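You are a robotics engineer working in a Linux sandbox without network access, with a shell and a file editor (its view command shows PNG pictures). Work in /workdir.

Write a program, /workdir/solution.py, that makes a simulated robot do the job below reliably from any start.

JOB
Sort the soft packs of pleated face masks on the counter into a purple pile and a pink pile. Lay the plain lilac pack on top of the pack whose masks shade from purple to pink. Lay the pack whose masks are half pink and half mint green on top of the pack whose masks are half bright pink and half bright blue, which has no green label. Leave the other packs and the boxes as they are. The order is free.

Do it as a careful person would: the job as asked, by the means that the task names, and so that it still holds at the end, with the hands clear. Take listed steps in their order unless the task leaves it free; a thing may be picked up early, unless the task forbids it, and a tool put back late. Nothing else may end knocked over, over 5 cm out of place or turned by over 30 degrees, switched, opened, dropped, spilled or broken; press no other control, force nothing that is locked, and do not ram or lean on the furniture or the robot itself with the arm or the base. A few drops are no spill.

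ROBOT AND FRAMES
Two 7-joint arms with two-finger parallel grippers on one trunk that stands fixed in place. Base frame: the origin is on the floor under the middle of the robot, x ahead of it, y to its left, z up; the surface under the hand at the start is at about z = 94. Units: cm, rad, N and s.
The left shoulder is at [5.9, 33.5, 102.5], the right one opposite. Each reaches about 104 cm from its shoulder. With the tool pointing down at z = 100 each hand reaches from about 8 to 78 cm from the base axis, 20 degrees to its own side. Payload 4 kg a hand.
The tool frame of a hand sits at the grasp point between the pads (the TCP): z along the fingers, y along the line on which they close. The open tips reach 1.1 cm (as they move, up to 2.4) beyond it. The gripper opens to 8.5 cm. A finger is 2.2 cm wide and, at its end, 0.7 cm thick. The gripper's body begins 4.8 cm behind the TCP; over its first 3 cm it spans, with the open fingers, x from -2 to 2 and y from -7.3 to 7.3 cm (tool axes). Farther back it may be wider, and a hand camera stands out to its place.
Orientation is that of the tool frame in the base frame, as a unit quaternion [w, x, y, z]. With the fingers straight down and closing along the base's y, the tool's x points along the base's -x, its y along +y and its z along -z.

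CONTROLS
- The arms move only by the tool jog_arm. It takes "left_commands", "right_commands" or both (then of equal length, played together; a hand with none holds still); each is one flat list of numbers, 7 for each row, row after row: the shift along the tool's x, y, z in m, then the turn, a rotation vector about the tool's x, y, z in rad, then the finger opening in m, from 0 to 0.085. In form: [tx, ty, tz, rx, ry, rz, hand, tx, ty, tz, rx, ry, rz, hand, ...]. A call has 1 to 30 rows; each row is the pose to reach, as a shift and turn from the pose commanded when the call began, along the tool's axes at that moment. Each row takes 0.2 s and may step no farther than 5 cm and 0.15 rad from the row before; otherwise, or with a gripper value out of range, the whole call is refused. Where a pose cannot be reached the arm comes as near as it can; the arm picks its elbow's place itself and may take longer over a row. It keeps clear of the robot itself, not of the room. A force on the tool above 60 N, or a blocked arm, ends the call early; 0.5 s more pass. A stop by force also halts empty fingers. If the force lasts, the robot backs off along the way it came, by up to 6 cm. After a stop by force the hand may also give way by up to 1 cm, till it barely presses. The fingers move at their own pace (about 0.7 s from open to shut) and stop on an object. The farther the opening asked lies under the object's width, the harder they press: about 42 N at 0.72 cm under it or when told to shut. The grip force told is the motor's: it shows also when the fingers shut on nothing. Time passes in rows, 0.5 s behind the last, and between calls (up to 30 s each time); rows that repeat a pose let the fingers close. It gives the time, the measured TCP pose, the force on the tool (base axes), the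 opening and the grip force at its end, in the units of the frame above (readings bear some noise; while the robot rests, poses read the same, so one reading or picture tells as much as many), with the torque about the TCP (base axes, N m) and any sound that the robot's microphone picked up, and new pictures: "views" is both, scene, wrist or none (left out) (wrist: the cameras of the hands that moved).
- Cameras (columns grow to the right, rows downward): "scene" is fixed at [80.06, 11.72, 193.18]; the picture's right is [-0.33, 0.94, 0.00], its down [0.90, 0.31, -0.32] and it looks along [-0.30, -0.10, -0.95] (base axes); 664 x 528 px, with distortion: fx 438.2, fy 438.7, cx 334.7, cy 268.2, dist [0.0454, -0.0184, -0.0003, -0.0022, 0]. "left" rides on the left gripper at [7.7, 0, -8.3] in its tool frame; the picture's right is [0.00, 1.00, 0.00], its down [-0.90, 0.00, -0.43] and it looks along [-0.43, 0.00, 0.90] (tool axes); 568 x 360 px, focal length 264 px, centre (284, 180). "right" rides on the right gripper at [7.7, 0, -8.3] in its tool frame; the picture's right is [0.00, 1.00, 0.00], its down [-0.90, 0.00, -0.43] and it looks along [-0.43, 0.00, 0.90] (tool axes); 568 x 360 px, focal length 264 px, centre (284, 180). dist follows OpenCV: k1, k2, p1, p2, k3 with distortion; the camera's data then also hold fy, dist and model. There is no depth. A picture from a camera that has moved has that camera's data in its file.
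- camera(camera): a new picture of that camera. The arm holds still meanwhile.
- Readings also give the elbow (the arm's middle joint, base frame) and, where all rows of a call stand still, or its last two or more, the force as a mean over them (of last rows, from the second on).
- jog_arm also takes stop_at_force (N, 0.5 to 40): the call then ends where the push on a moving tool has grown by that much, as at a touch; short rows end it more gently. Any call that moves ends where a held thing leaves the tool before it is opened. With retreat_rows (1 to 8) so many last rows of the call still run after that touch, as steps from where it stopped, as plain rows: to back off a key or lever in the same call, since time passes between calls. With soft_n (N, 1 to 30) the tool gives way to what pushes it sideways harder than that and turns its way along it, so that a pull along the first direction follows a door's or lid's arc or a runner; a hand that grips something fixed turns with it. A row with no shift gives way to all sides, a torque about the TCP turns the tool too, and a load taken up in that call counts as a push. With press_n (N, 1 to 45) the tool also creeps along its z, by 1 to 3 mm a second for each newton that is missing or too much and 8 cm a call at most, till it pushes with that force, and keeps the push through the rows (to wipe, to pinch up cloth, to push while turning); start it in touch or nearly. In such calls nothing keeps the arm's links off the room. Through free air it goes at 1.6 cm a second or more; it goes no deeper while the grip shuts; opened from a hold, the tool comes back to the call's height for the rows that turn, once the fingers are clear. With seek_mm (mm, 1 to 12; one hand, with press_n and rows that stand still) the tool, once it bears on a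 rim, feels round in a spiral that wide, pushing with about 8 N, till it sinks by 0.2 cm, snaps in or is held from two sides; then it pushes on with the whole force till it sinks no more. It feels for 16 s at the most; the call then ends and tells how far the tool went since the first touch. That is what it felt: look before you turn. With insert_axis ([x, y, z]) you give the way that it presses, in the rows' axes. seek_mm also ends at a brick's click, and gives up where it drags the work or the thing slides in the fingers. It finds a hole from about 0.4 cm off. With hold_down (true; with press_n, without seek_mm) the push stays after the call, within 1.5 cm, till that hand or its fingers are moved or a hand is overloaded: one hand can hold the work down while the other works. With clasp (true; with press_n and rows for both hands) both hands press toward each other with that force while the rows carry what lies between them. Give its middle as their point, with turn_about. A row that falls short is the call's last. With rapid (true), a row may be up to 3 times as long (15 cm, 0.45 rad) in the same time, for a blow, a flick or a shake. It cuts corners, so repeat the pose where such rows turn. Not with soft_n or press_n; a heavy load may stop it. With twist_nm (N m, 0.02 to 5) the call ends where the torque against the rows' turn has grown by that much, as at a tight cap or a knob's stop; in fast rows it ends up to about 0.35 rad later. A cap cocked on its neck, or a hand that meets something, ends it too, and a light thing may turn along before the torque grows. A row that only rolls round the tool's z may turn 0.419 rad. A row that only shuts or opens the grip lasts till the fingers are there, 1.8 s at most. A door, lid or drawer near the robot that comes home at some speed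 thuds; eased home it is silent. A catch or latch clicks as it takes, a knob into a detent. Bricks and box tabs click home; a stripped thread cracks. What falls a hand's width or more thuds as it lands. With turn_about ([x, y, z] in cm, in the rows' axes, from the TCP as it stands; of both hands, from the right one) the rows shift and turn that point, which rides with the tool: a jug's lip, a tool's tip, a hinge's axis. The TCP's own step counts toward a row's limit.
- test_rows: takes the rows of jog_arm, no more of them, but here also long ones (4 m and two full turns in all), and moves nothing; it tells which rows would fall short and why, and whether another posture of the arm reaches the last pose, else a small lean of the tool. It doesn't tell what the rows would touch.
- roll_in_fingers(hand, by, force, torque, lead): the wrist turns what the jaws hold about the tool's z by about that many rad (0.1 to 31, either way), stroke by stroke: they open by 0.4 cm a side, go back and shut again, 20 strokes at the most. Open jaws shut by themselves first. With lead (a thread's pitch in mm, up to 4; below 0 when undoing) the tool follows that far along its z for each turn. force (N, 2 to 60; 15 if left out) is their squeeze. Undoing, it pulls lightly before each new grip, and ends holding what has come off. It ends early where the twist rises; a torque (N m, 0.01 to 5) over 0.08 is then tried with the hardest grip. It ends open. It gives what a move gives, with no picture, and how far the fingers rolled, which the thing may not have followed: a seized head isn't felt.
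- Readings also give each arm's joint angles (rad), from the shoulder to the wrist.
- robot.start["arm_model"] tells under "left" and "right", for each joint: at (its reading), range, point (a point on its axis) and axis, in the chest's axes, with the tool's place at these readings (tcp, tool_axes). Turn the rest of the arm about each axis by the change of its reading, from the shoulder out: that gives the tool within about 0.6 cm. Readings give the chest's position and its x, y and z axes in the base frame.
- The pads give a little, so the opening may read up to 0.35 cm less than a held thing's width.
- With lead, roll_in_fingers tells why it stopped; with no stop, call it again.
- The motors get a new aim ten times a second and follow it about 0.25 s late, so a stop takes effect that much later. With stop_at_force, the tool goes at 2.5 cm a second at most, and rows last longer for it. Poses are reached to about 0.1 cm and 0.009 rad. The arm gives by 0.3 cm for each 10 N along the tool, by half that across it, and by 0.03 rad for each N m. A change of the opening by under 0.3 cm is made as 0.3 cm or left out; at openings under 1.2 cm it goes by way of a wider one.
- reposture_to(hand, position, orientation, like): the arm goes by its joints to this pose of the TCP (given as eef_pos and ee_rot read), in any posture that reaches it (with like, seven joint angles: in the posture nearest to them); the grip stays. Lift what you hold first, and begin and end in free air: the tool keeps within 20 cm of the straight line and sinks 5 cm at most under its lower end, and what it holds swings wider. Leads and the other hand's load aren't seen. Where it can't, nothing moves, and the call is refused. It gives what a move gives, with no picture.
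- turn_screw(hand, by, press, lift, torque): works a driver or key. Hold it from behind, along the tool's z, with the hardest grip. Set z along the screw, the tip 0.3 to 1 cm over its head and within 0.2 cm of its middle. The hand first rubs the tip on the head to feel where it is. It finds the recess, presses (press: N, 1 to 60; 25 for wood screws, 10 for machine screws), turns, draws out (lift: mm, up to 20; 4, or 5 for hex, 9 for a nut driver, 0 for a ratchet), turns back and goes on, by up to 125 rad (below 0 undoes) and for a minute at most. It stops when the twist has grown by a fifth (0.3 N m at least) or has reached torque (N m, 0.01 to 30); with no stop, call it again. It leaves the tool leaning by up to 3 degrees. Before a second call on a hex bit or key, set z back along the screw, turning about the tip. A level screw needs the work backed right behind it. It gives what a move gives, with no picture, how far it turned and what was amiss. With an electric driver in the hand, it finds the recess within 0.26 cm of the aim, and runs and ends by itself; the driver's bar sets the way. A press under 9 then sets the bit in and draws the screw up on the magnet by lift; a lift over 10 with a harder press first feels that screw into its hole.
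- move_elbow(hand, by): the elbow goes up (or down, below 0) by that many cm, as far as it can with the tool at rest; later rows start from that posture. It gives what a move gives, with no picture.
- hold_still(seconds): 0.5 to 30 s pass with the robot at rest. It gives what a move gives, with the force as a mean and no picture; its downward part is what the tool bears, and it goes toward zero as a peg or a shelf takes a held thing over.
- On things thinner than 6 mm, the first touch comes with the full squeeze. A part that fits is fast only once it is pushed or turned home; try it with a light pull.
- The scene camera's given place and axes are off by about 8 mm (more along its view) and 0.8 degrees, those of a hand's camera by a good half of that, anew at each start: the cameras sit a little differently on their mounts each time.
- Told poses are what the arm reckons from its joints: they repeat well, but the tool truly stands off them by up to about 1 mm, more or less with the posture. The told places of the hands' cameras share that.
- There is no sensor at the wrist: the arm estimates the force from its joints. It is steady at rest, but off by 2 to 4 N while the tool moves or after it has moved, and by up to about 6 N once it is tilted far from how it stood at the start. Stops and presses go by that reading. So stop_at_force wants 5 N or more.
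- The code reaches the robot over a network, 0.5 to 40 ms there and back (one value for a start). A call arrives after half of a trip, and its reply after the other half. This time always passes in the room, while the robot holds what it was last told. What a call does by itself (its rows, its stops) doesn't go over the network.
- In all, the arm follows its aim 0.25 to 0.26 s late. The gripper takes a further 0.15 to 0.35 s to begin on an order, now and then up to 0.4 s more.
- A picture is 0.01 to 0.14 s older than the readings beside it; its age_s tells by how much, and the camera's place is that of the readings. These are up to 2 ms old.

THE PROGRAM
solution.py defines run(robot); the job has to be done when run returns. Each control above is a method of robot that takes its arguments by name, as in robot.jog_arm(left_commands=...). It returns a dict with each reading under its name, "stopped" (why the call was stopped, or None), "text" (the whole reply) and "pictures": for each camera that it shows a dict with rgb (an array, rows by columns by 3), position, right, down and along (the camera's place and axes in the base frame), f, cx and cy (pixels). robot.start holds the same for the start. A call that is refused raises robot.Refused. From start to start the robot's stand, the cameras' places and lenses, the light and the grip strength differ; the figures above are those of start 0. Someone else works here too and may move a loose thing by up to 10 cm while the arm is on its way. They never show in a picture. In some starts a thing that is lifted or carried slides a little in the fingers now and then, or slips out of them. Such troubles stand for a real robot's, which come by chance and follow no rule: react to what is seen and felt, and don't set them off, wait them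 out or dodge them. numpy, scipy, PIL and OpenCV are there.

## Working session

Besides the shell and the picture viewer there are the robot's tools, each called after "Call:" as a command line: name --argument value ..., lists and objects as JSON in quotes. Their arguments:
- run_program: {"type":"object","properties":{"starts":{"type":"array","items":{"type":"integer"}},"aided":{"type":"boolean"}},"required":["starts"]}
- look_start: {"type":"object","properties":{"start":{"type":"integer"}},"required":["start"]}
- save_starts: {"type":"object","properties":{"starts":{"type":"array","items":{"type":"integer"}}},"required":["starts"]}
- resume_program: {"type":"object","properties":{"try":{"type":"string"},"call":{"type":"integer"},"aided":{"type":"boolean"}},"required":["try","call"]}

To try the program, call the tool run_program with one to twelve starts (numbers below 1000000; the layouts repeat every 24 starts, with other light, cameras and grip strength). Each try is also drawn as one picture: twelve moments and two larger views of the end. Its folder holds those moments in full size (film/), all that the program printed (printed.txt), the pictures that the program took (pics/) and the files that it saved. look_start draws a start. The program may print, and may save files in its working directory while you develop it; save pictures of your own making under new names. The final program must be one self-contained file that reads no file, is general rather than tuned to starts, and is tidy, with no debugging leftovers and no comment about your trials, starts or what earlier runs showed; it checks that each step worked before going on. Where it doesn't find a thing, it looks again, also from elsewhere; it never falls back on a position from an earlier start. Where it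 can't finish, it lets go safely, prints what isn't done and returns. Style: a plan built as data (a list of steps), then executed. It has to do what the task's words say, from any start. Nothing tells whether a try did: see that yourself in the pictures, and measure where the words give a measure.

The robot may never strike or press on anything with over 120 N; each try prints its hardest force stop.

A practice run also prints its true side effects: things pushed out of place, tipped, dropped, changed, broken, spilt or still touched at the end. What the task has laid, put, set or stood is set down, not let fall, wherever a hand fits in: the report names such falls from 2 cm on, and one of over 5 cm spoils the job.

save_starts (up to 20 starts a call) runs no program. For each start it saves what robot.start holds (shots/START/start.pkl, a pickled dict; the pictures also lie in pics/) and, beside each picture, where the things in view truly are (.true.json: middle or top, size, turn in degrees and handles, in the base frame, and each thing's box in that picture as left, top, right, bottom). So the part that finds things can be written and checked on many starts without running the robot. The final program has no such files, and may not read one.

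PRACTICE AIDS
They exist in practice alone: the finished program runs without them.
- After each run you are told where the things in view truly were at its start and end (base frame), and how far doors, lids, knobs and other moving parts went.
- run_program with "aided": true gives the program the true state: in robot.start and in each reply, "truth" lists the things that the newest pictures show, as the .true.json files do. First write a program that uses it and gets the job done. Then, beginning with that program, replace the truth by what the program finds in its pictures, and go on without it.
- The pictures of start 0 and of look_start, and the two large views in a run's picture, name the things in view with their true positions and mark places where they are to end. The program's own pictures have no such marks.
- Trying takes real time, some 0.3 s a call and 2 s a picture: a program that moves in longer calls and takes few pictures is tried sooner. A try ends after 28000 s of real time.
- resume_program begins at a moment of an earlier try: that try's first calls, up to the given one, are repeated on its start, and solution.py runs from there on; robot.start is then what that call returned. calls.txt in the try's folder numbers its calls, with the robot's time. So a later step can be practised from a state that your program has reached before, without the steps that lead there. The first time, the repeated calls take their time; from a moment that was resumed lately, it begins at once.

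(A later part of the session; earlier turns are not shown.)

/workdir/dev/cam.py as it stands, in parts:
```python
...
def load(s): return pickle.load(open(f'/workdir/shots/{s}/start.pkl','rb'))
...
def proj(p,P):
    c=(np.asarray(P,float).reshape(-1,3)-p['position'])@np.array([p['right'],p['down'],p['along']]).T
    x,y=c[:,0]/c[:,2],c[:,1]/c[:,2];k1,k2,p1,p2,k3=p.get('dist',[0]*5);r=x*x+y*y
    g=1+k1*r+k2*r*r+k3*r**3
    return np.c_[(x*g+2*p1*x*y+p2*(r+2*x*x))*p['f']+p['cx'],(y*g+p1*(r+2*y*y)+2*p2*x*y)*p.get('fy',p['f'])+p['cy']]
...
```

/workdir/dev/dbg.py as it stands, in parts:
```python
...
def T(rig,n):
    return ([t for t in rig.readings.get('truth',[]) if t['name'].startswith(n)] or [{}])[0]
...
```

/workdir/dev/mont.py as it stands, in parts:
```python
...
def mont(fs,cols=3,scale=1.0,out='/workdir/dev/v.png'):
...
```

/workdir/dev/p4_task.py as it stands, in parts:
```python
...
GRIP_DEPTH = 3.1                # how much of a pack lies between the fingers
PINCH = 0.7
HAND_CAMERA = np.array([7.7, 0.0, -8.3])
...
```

View /workdir/dev/v.png

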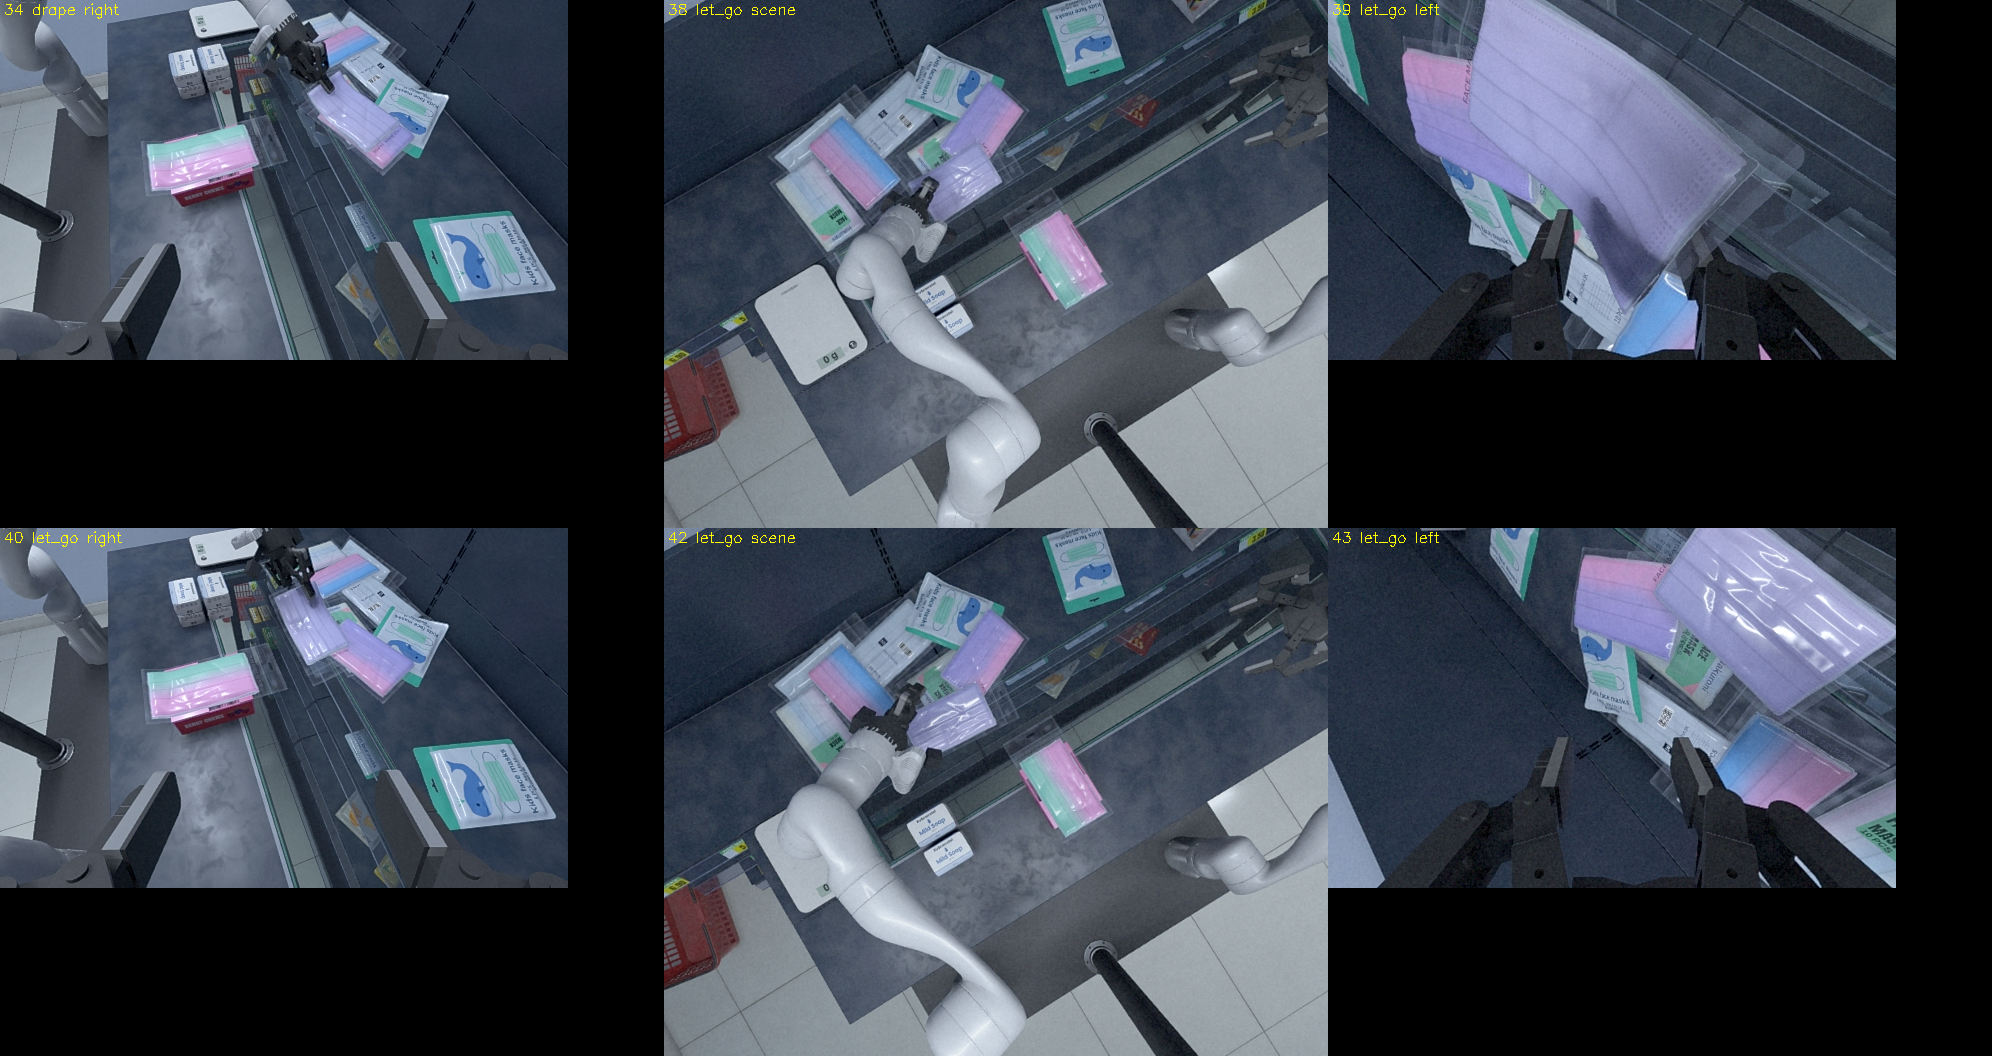

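```bash
cd /workdir && sed -i 's/PINCH = 0.7/PINCH = 0.5/' dev/p4_task.py; cat dev/cam.py dev/mont.py; python3 - <<'E'
import sys;sys.path.insert(0,'dev')
from cam import *;from mont import mont;import cv2,numpy as np
ims=[]
for n in (0,1,2,5,10,36):
    s=load(n)
    for h in('left','right'):
        p=s['pictures'][h];print(n,h,p['rgb'].shape,p['f'],p['cx'],p['cy'],[k for k in p if k not in('rgb','f','cx','cy','position','right','down','along')])
        if n in (0,5,10,36):
            k=2.2*264/p['f'];im=cv2.warpAffine(p['rgb'][...,::-1],np.array([[k,0,480-k*p['cx']],[0,k,-90-k*p['cy']]]),(960,330),flags=cv2.INTER_CUBIC)
            ims.append((255*(im/255)**.6).astype('uint8'))
mont(ims,2,1)
E
```

```text
import numpy as np,pickle,cv2
def load(s): return pickle.load(open(f'/workdir/shots/{s}/start.pkl','rb'))
def K(p): return np.array([[p['f'],0,p['cx']],[0,p.get('fy',p['f']),p['cy']],[0,0,1.]])
def ray(p,uv):
    n=cv2.undistortPoints(np.array(uv,float).reshape(-1,1,2),K(p),np.array(p.get('dist',[0]*5),float)).reshape(-1,2)
    d=np.c_[n,np.ones(len(n))]@np.array([p['right'],p['down'],p['along']])
    return d/np.linalg.norm(d,axis=1)[:,None]
def proj(p,P):
    c=(np.asarray(P,float).reshape(-1,3)-p['position'])@np.array([p['right'],p['down'],p['along']]).T
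    x,y=c[:,0]/c[:,2],c[:,1]/c[:,2];k1,k2,p1,p2,k3=p.get('dist',[0]*5);r=x*x+y*y
    g=1+k1*r+k2*r*r+k3*r**3
    return np.c_[(x*g+2*p1*x*y+p2*(r+2*x*x))*p['f']+p['cx'],(y*g+p1*(r+2*y*y)+2*p2*x*y)*p.get('fy',p['f'])+p['cy']]
def tri(obs):
    A=0;b=0
    for p,uv in obs:
        d=ray(p,uv)[0];M=np.eye(3)-np.outer(d,d);A=A+M;b=b+M@np.array(p['position'])
    return np.linalg.solve(A,b)
def atz(p,uv,z):
    d=ray(p,uv);return p['position']+d*((z-p['position'][2])/d[:,2])[:,None]
def ortho(p,z,x0=-10,x1=110,y0=-65,y1=65,k=6):
    X,Y=np.meshgrid(np.arange(x1,x0,-1/k),np.arange(y1,y0,-1/k),indexing='ij')
    uv=proj(p,np.c_[X.ravel(),Y.ravel(),np.full(X.size,z)]).reshape(X.shape+(2,)).astype(np.float32)
    return cv2.remap(p['rgb'],uv,None,cv2.INTER_CUBIC)
if __name__=='__main__':
    P={s:load(s)['pictures']['scene'] for s in range(12)}
    b=tri([(P[0],(386,131)),(P[1],(902-664,160)),(P[4],(909-664,602-528)),(P[9],(523,711-528)),(P[11],(1662-1328,1000-528))]);print(b)
    for z in (80,100,120,140,160): print(z,proj(P[0],[b[0],b[1],z]),proj(P[9],[b[0],b[1],z]))
    im=ortho(P[0],94).copy()
    for x in range(-10,111,10):cv2.line(im,(0,(110-x)*6),(780,(110-x)*6),(255,255,0),1);cv2.putText(im,str(x),(0,(110-x)*6),0,.4,(255,0,0))
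    for y in range(-60,61,10):cv2.line(im,((65-y)*6,0),((65-y)*6,720),(255,255,0),1);cv2.putText(im,str(y),((65-y)*6,10),0,.4,(255,0,0))
    b=cv2.resize(load(23)['pictures']['scene']['rgb'],(905,720),interpolation=cv2.INTER_CUBIC)
    cv2.imwrite('dev/v.png',np.hstack([im,b])[...,::-1])
import cv2,numpy as np,sys
def mont(fs,cols=3,scale=1.0,out='/workdir/dev/v.png'):
    ims=[cv2.imread(f) if isinstance(f,str) else f for f in fs]
    for f,i in zip(fs,ims):
        if isinstance(f,str):cv2.putText(i,f.split('/')[-1][:-4],(3,14),0,.5,(0,255,255),1)
    H=max(i.shape[0] for i in ims);W=max(i.shape[1] for i in ims)
    ims=[cv2.copyMakeBorder(i,0,H-i.shape[0],0,W-i.shape[1],0) for i in ims]
    while len(ims)%cols:ims.append(np.zeros_like(ims[0]))
    m=np.vstack([np.hstack(ims[i:i+cols]) for i in range(0,len(ims),cols)])
    cv2.imwrite(out,cv2.resize(m,None,fx=scale,fy=scale,interpolation=cv2.INTER_AREA if scale<1 else cv2.INTER_CUBIC))
if __name__=='__main__':mont(sys.argv[3:],int(sys.argv[1]),float(sys.argv[2]))
0 left (360, 568, 3) 263.6 284.0 180.0 ['age_s']
0 right (360, 568, 3) 263.6 284.0 180.0 ['age_s']
1 left (360, 568, 3) 263.6 284.0 180.0 ['age_s']
1 right (360, 568, 3) 263.6 284.0 180.0 ['age_s']
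2 left (360, 568, 3) 263.6 284.0 180.0 ['age_s']
2 right (360, 568, 3) 263.6 284.0 180.0 ['age_s']
5 left (360, 568, 3) 263.6 284.0 180.0 ['age_s']
5 right (360, 568, 3) 263.6 284.0 180.0 ['age_s']
10 left (360, 568, 3) 263.6 284.0 180.0 ['age_s']
10 right (360, 568, 3) 263.6 284.0 180.0 ['age_s']
36 left (360, 568, 3) 263.6 284.0 180.0 ['age_s']
36 right (360, 568, 3) 263.6 284.0 180.0 ['age_s']
```

View /workdir/dev/v.png

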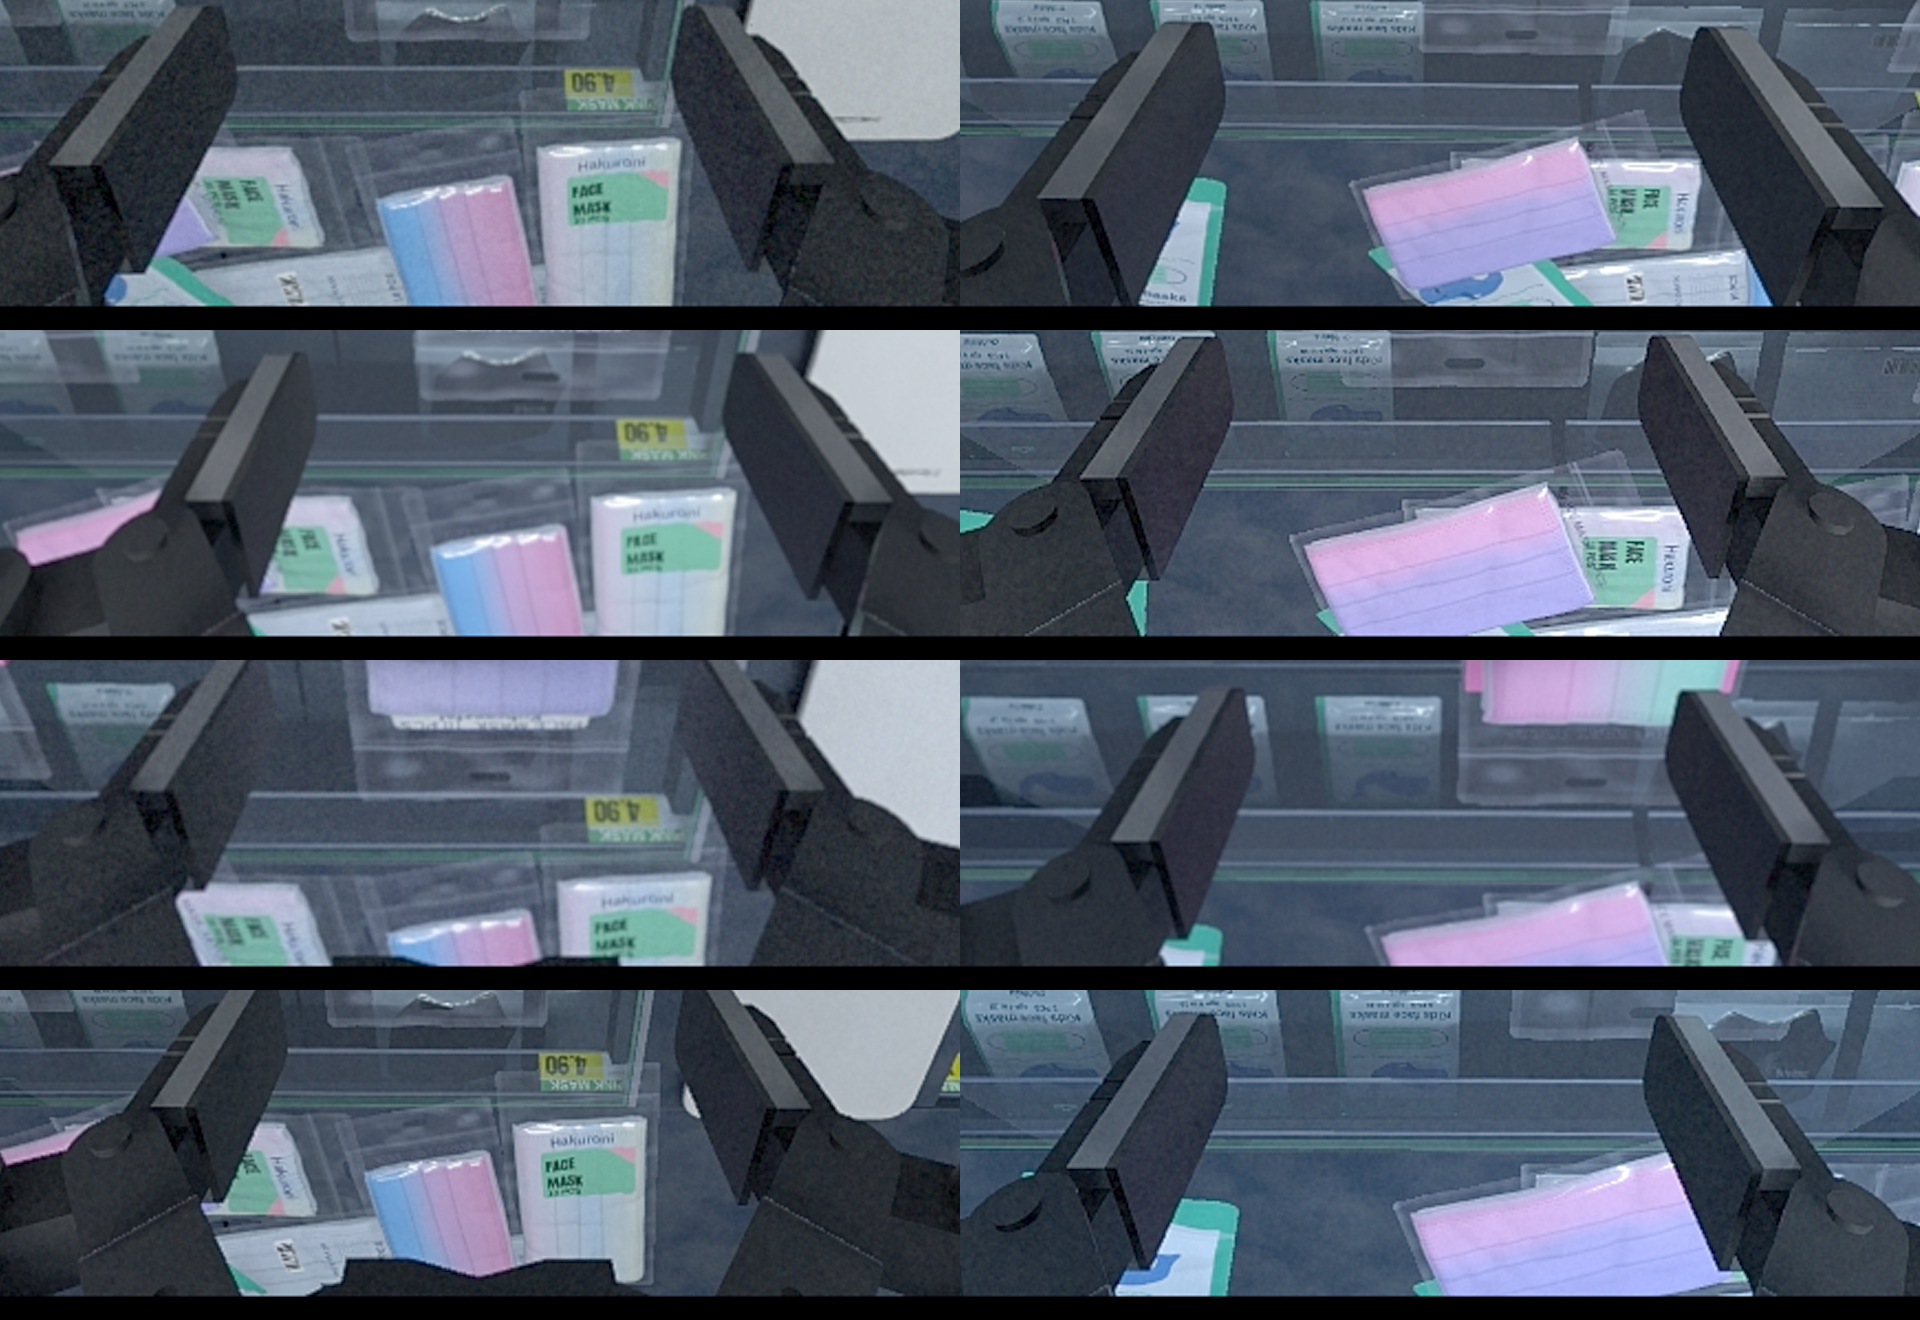

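```bash
cd /workdir && cat > dev/fc.py <<'E'
import sys;sys.path.insert(0,'/workdir/dev')
from cam import *;from mont import mont;import cv2,numpy as np
from scipy.spatial.transform import Rotation
from scipy.ndimage import map_coordinates
from scipy.optimize import minimize
np.set_printoptions(precision=2,suppress=True,linewidth=200)
def toolcam(s,h,p):
    A=Rotation.from_quat(np.roll(s[h+'_ee_rot'],-1)).as_matrix();t=np.array(s[h+'_eef_pos'])
    return dict(p,position=A.T@(p['position']-t),right=A.T@p['right'],down=A.T@p['down'],along=A.T@p['along'])
if __name__=='__main__':
  ims=[]
  for n in range(12):
    s=load(n)
    for h in('left','right'):
        p=toolcam(s,h,s['pictures'][h])
        if n<4:print(n,h,p['position'],p['along'],p['right'],s[h+'_opening'])
        Z,Y=np.meshgrid(np.arange(2.5,-3.5,-1/30),np.r_[np.arange(-6.5,-2.5,1/30),np.arange(2.5,6.5,1/30)],indexing='ij')
        uv=proj(p,np.c_[np.full(Z.size,1.1),Y.ravel(),Z.ravel()]).reshape(Z.shape+(2,)).astype('f')
        im=cv2.remap(p['rgb'][...,::-1],uv,None,cv2.INTER_CUBIC);im=(255*(im/255)**.5).astype('uint8')
        for y0,y1 in((-4.95+6.5,-4.25+6.5),(4.25+1.5,4.95+1.5)):cv2.rectangle(im,(int(y0*30),int(1.4*30)),(int(y1*30),int(5.15*30)),(0,255,0),1)
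        ims.append(im)
  mont(ims,6,1)
E
python3 dev/fc.py
```

```text
0 left [ 7.63  0.01 -8.36] [-0.43 -0.    0.9 ] [-0.  1.  0.] 8.51
0 right [ 7.77  0.11 -8.34] [-0.43  0.    0.9 ] [-0.  1. -0.] 8.51
1 left [ 7.74 -0.02 -8.37] [-0.43  0.    0.9 ] [ 0.  1. -0.] 8.52
1 right [ 7.63 -0.13 -8.34] [-0.43  0.    0.9 ] [0. 1. 0.] 8.52
2 left [ 7.72 -0.02 -8.36] [-0.43 -0.    0.9 ] [-0.  1. -0.] 8.53
2 right [ 7.6  -0.03 -8.31] [-0.43  0.    0.9 ] [-0.  1. -0.] 8.53
3 left [ 7.76  0.04 -8.35] [-0.43  0.    0.9 ] [0. 1. 0.] 8.53
3 right [ 7.66 -0.13 -8.3 ] [-0.43  0.    0.9 ] [ 0.  1. -0.] 8.53
```

View /workdir/dev/v.png

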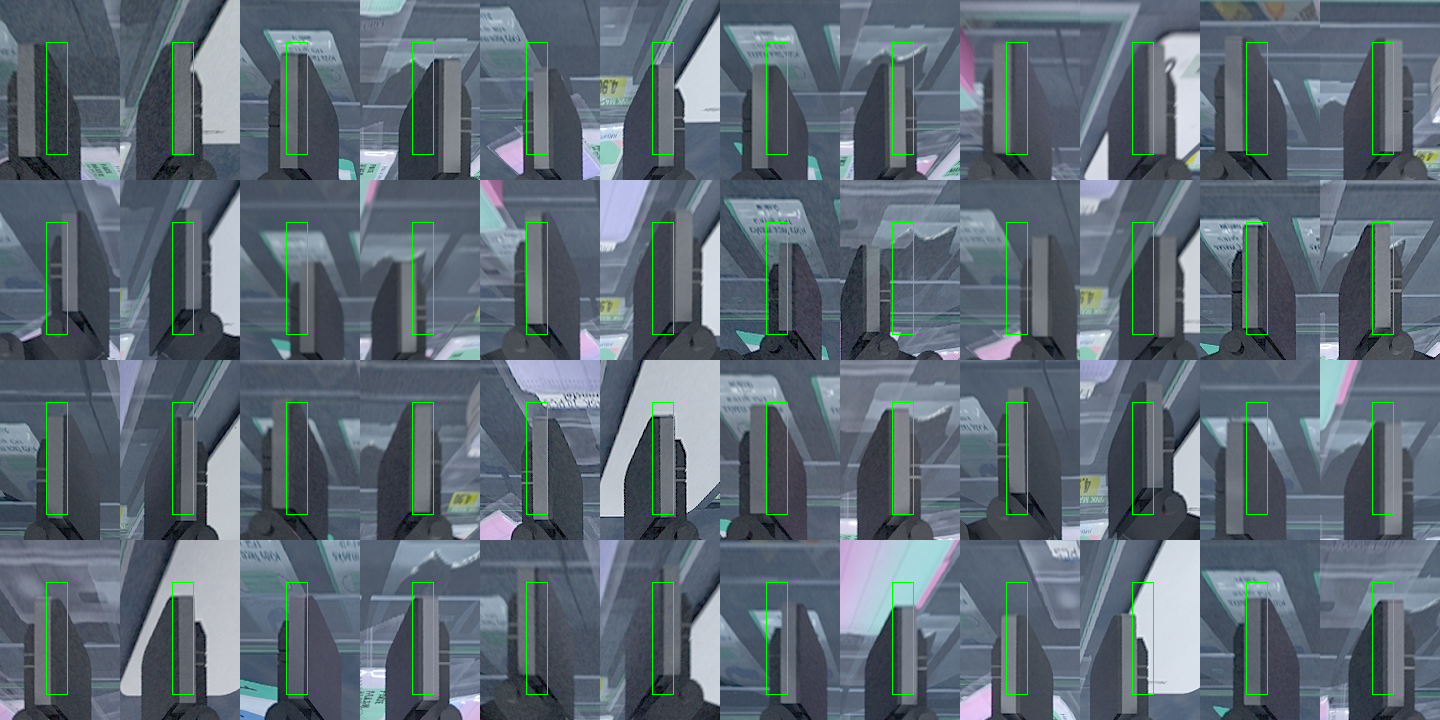

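```bash
cd /workdir && cat > dev/fc2.py <<'E'
from fc import *
RIM_Y=(4.42,4.92);RIM_Z=(-2.65,1.1)
def pairs():
    P=[]
    for s in(-1,1):
        P+=[((1.1,s*RIM_Y[0],z),(0,s,0)) for z in np.linspace(-2.5,.9,12)]
        P+=[((1.1,s*RIM_Y[1],z),(0,-s,0)) for z in np.linspace(-2.5,-.4,8)]
        P+=[((1.1,s*y,RIM_Z[0]),(0,0,1)) for y in np.linspace(4.48,4.86,10)]
    return np.array(P).transpose(1,0,2)
def fit(p):
    g=np.log(cv2.GaussianBlur(p['rgb'].mean(2),(0,0),.8)+10);e,n=pairs();best=np.zeros(3)
    for span,k in((1.6,33),(.12,9),(.03,7)):
        a=np.linspace(-span,span,k);D=best+np.stack(np.meshgrid(a,a,a),-1).reshape(-1,3)
        v=[map_coordinates(g,proj(p,(e+w*n)[None]-D[:,None]).T[::-1],order=1,mode='nearest').reshape(len(D),-1) for w in((.1,-.1) if span>1 else (.05,-.05))]
        sc=np.tanh((v[0]-v[1])/(.25 if span>1 else 1)).mean(1);best=D[sc.argmax()]
        if span>1:s0=sc.max();s1=sc[np.abs(D-best).max(1)>.45].max()
    return best,s0,s1
if __name__=='__main__':
  ims=[];R=[]
  for n in range(40):
    s=load(n)
    for h in('left','right'):
        p=toolcam(s,h,s['pictures'][h]);d,s0,s1=fit(p);R.append([*d,s0,s1]);p['position']=p['position']+d
        Z,Y=np.meshgrid(np.arange(2,-3.2,-1/30),np.r_[np.arange(-5.8,-2.8,1/30)[:90],np.arange(2.8,5.8,1/30)[:90]],indexing='ij')
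        uv=proj(p,np.c_[np.full(Z.size,1.1),Y.ravel(),Z.ravel()]).reshape(Z.shape+(2,)).astype('f')
        im=cv2.remap(p['rgb'][...,::-1],uv,None,cv2.INTER_CUBIC);im=(255*(im/255)**.5).astype('uint8')
        cv2.line(im,(0,27),(180,27),(0,255,0),1);ims.append(im)
  ims.append(np.median(ims,0).astype('uint8'))
  mont(ims,9,1);R=np.array(R);print(R.mean(0),R.std(0),R.min(0),R.max(0),np.sort(R[:,3]-R[:,4])[:5])
E
cd dev && time python3 fc2.py
```

```text
[-0.06 -0.02  0.07  0.97  0.72] [0.33 0.29 0.53 0.01 0.05] [-0.7  -0.78 -1.08  0.93  0.58] [1.13 0.5  1.12 0.99 0.81] [0.15 0.15 0.17 0.18 0.18]
real	0m34.643s
user	0m43.230s
sys	0m4.979s
```

View /workdir/dev/v.png

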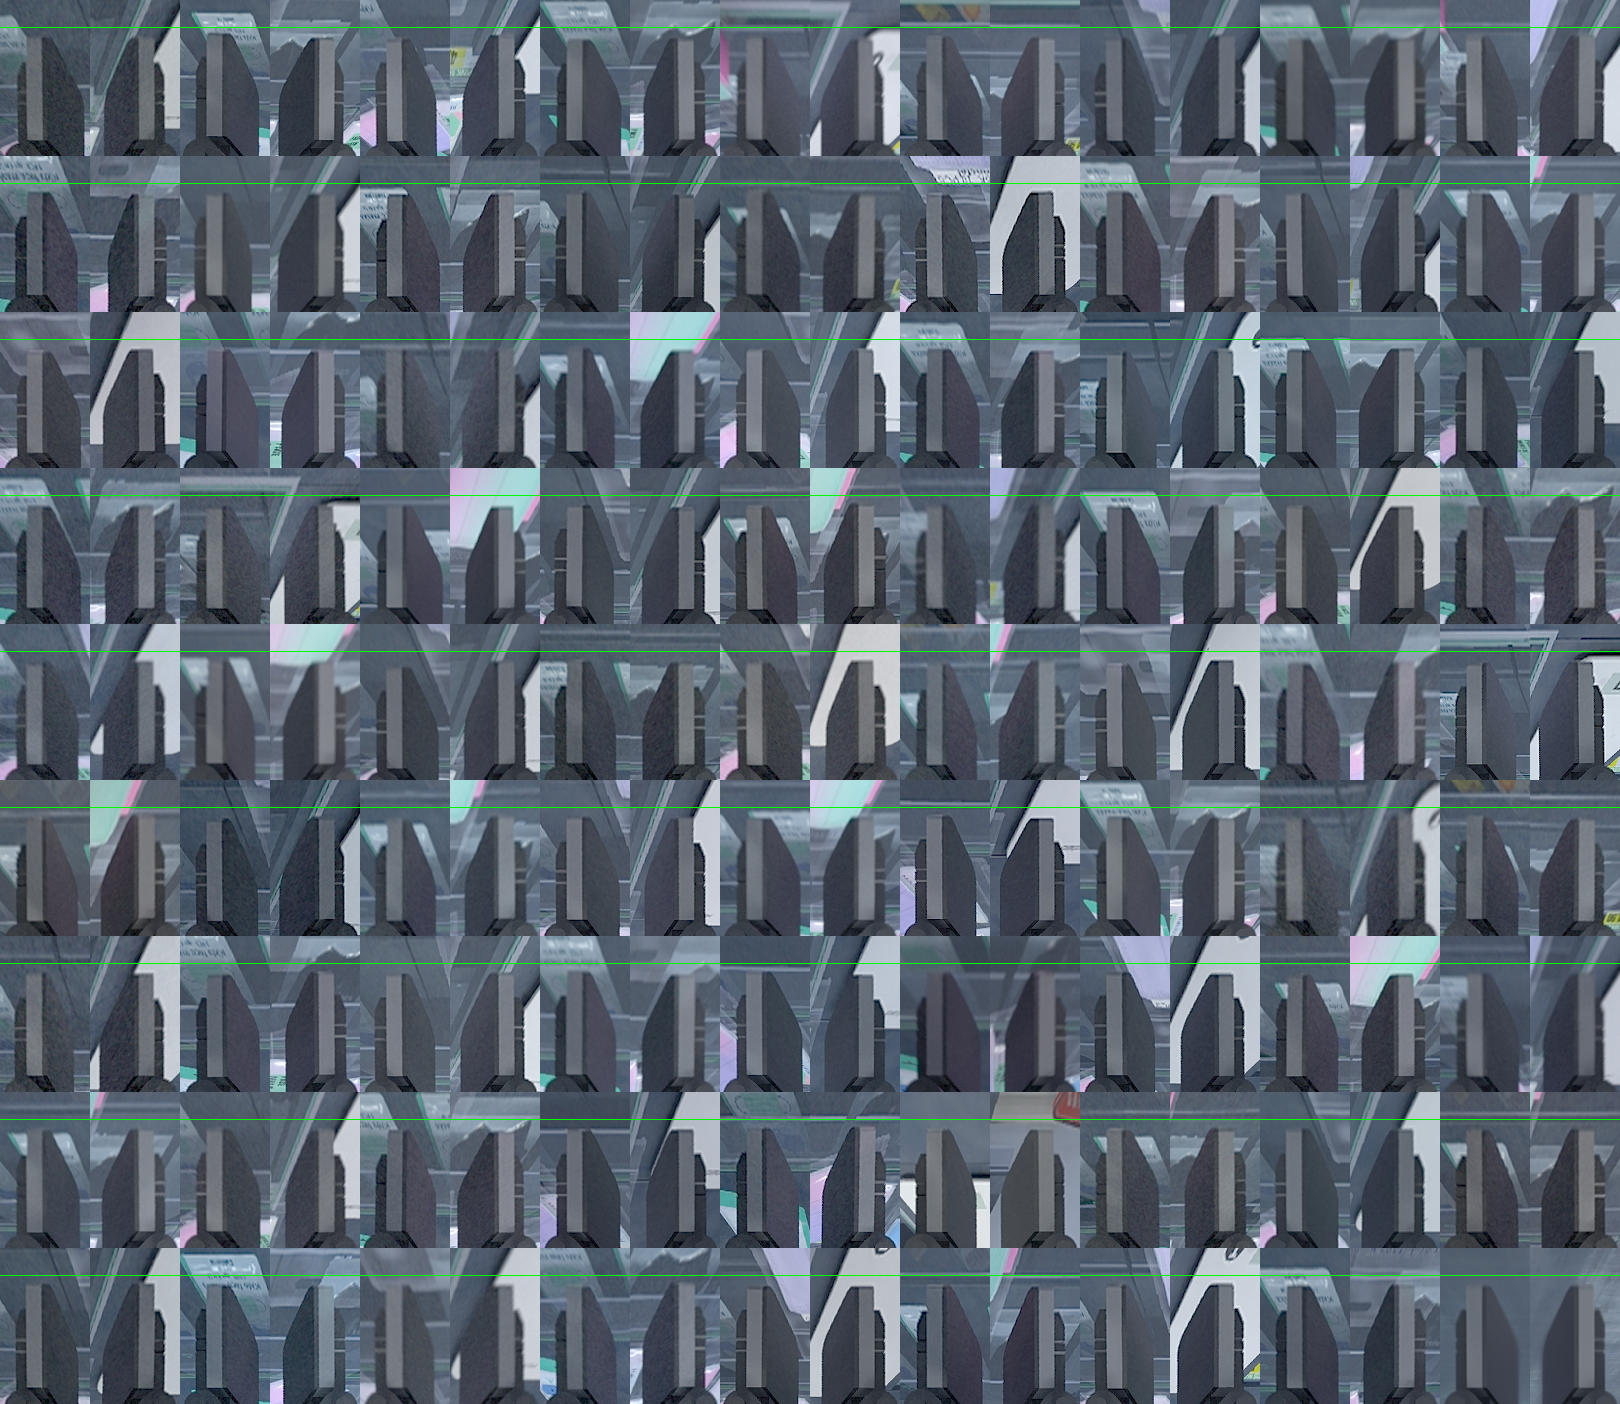

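```bash
cd /workdir/dev && cat > ds.py <<'E'
"""collects the logged pictures"""
from fc2 import *
from lg import load as lload,T,ends
import glob,os,pickle,functools
RUNS=[os.path.basename(os.path.dirname(f)) for f in sorted(glob.glob('/workdir/runs/*/log.pkl'))]
@functools.cache
def mount(n,h):
    f=f'/tmp/mount_{n}_{h}.npy'
    if not os.path.exists(f):s=load(n);np.save(f,fit(toolcam(s,h,s['pictures'][h]))[0])
    return np.load(f)
def cal(n,l):
    p=l['pic'];h=l['cam']
    if h=='scene':return p
    A=Rotation.from_quat(np.roll(l[h+'_ee_rot'],-1)).as_matrix()
    return dict(p,position=np.array(p['position'])+A@mount(n,h))
OFF=[(0,0),(-5,-5),(5,-5),(0,-5)]
NOM={'lilac':(40,22,101.85,0,0,0),'pg':(40.1,-6,100.8,0,0,0),'pp':(71.6,-4.8,96.75,113,0,-.17),'pb':(78.2,21.3,96.55,191,-.12,0)}
def plane(n,k,A,B):
    x,y,z,yaw,sl,le=NOM[k];c,s=np.cos(np.radians(yaw)),np.sin(np.radians(yaw))
    return np.stack([x+OFF[n%4][0]+A*c-B*s,y+OFF[n%4][1]+A*s+B*c,z+sl*A+le*B],-1)
if __name__=='__main__':
    ims=[];seen=set()
    for r in RUNS:
        n=int(r.split('start')[1]);L=lload(r)
        if n in seen or L[0]['step']!='survey':continue
        seen.add(n)
        if n==12:print(np.array([toolcam(l,'left',l['pic'])['position'] for l in L if l['cam']=='left']).std(0),toolcam(L[5],'left',L[5]['pic'])['position'],toolcam(load(12),'left',load(12)['pictures']['left'])['position'])
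        row=[]
        for l in [l for l in L if l['pic']][1:3]:
            p=cal(n,l)
            for k in NOM:
                A,B=np.meshgrid(np.arange(10,-14,-1/6),np.arange(7.5,-7.5,-1/5),indexing='ij')
                uv=proj(p,plane(n,k,A,B)).reshape(A.shape+(2,)).astype('f');row.append(cv2.remap(p['rgb'][...,::-1],uv,None,cv2.INTER_CUBIC))
        im=np.hstack(row);cv2.putText(im,str(n),(2,12),0,.45,(0,255,255));ims.append(im)
    mont(ims,3,1);print(sorted(seen))
E
python3 ds.py
```

```text
[0. 0. 0.] [ 7.7 -0.  -8.4] [ 7.7  0.1 -8.4]
[3, 4, 5, 6, 7, 8, 9, 10, 11, 12, 13, 14, 15, 16, 17, 18, 19, 20, 21, 22, 23, 24, 25, 26, 27, 36]
```

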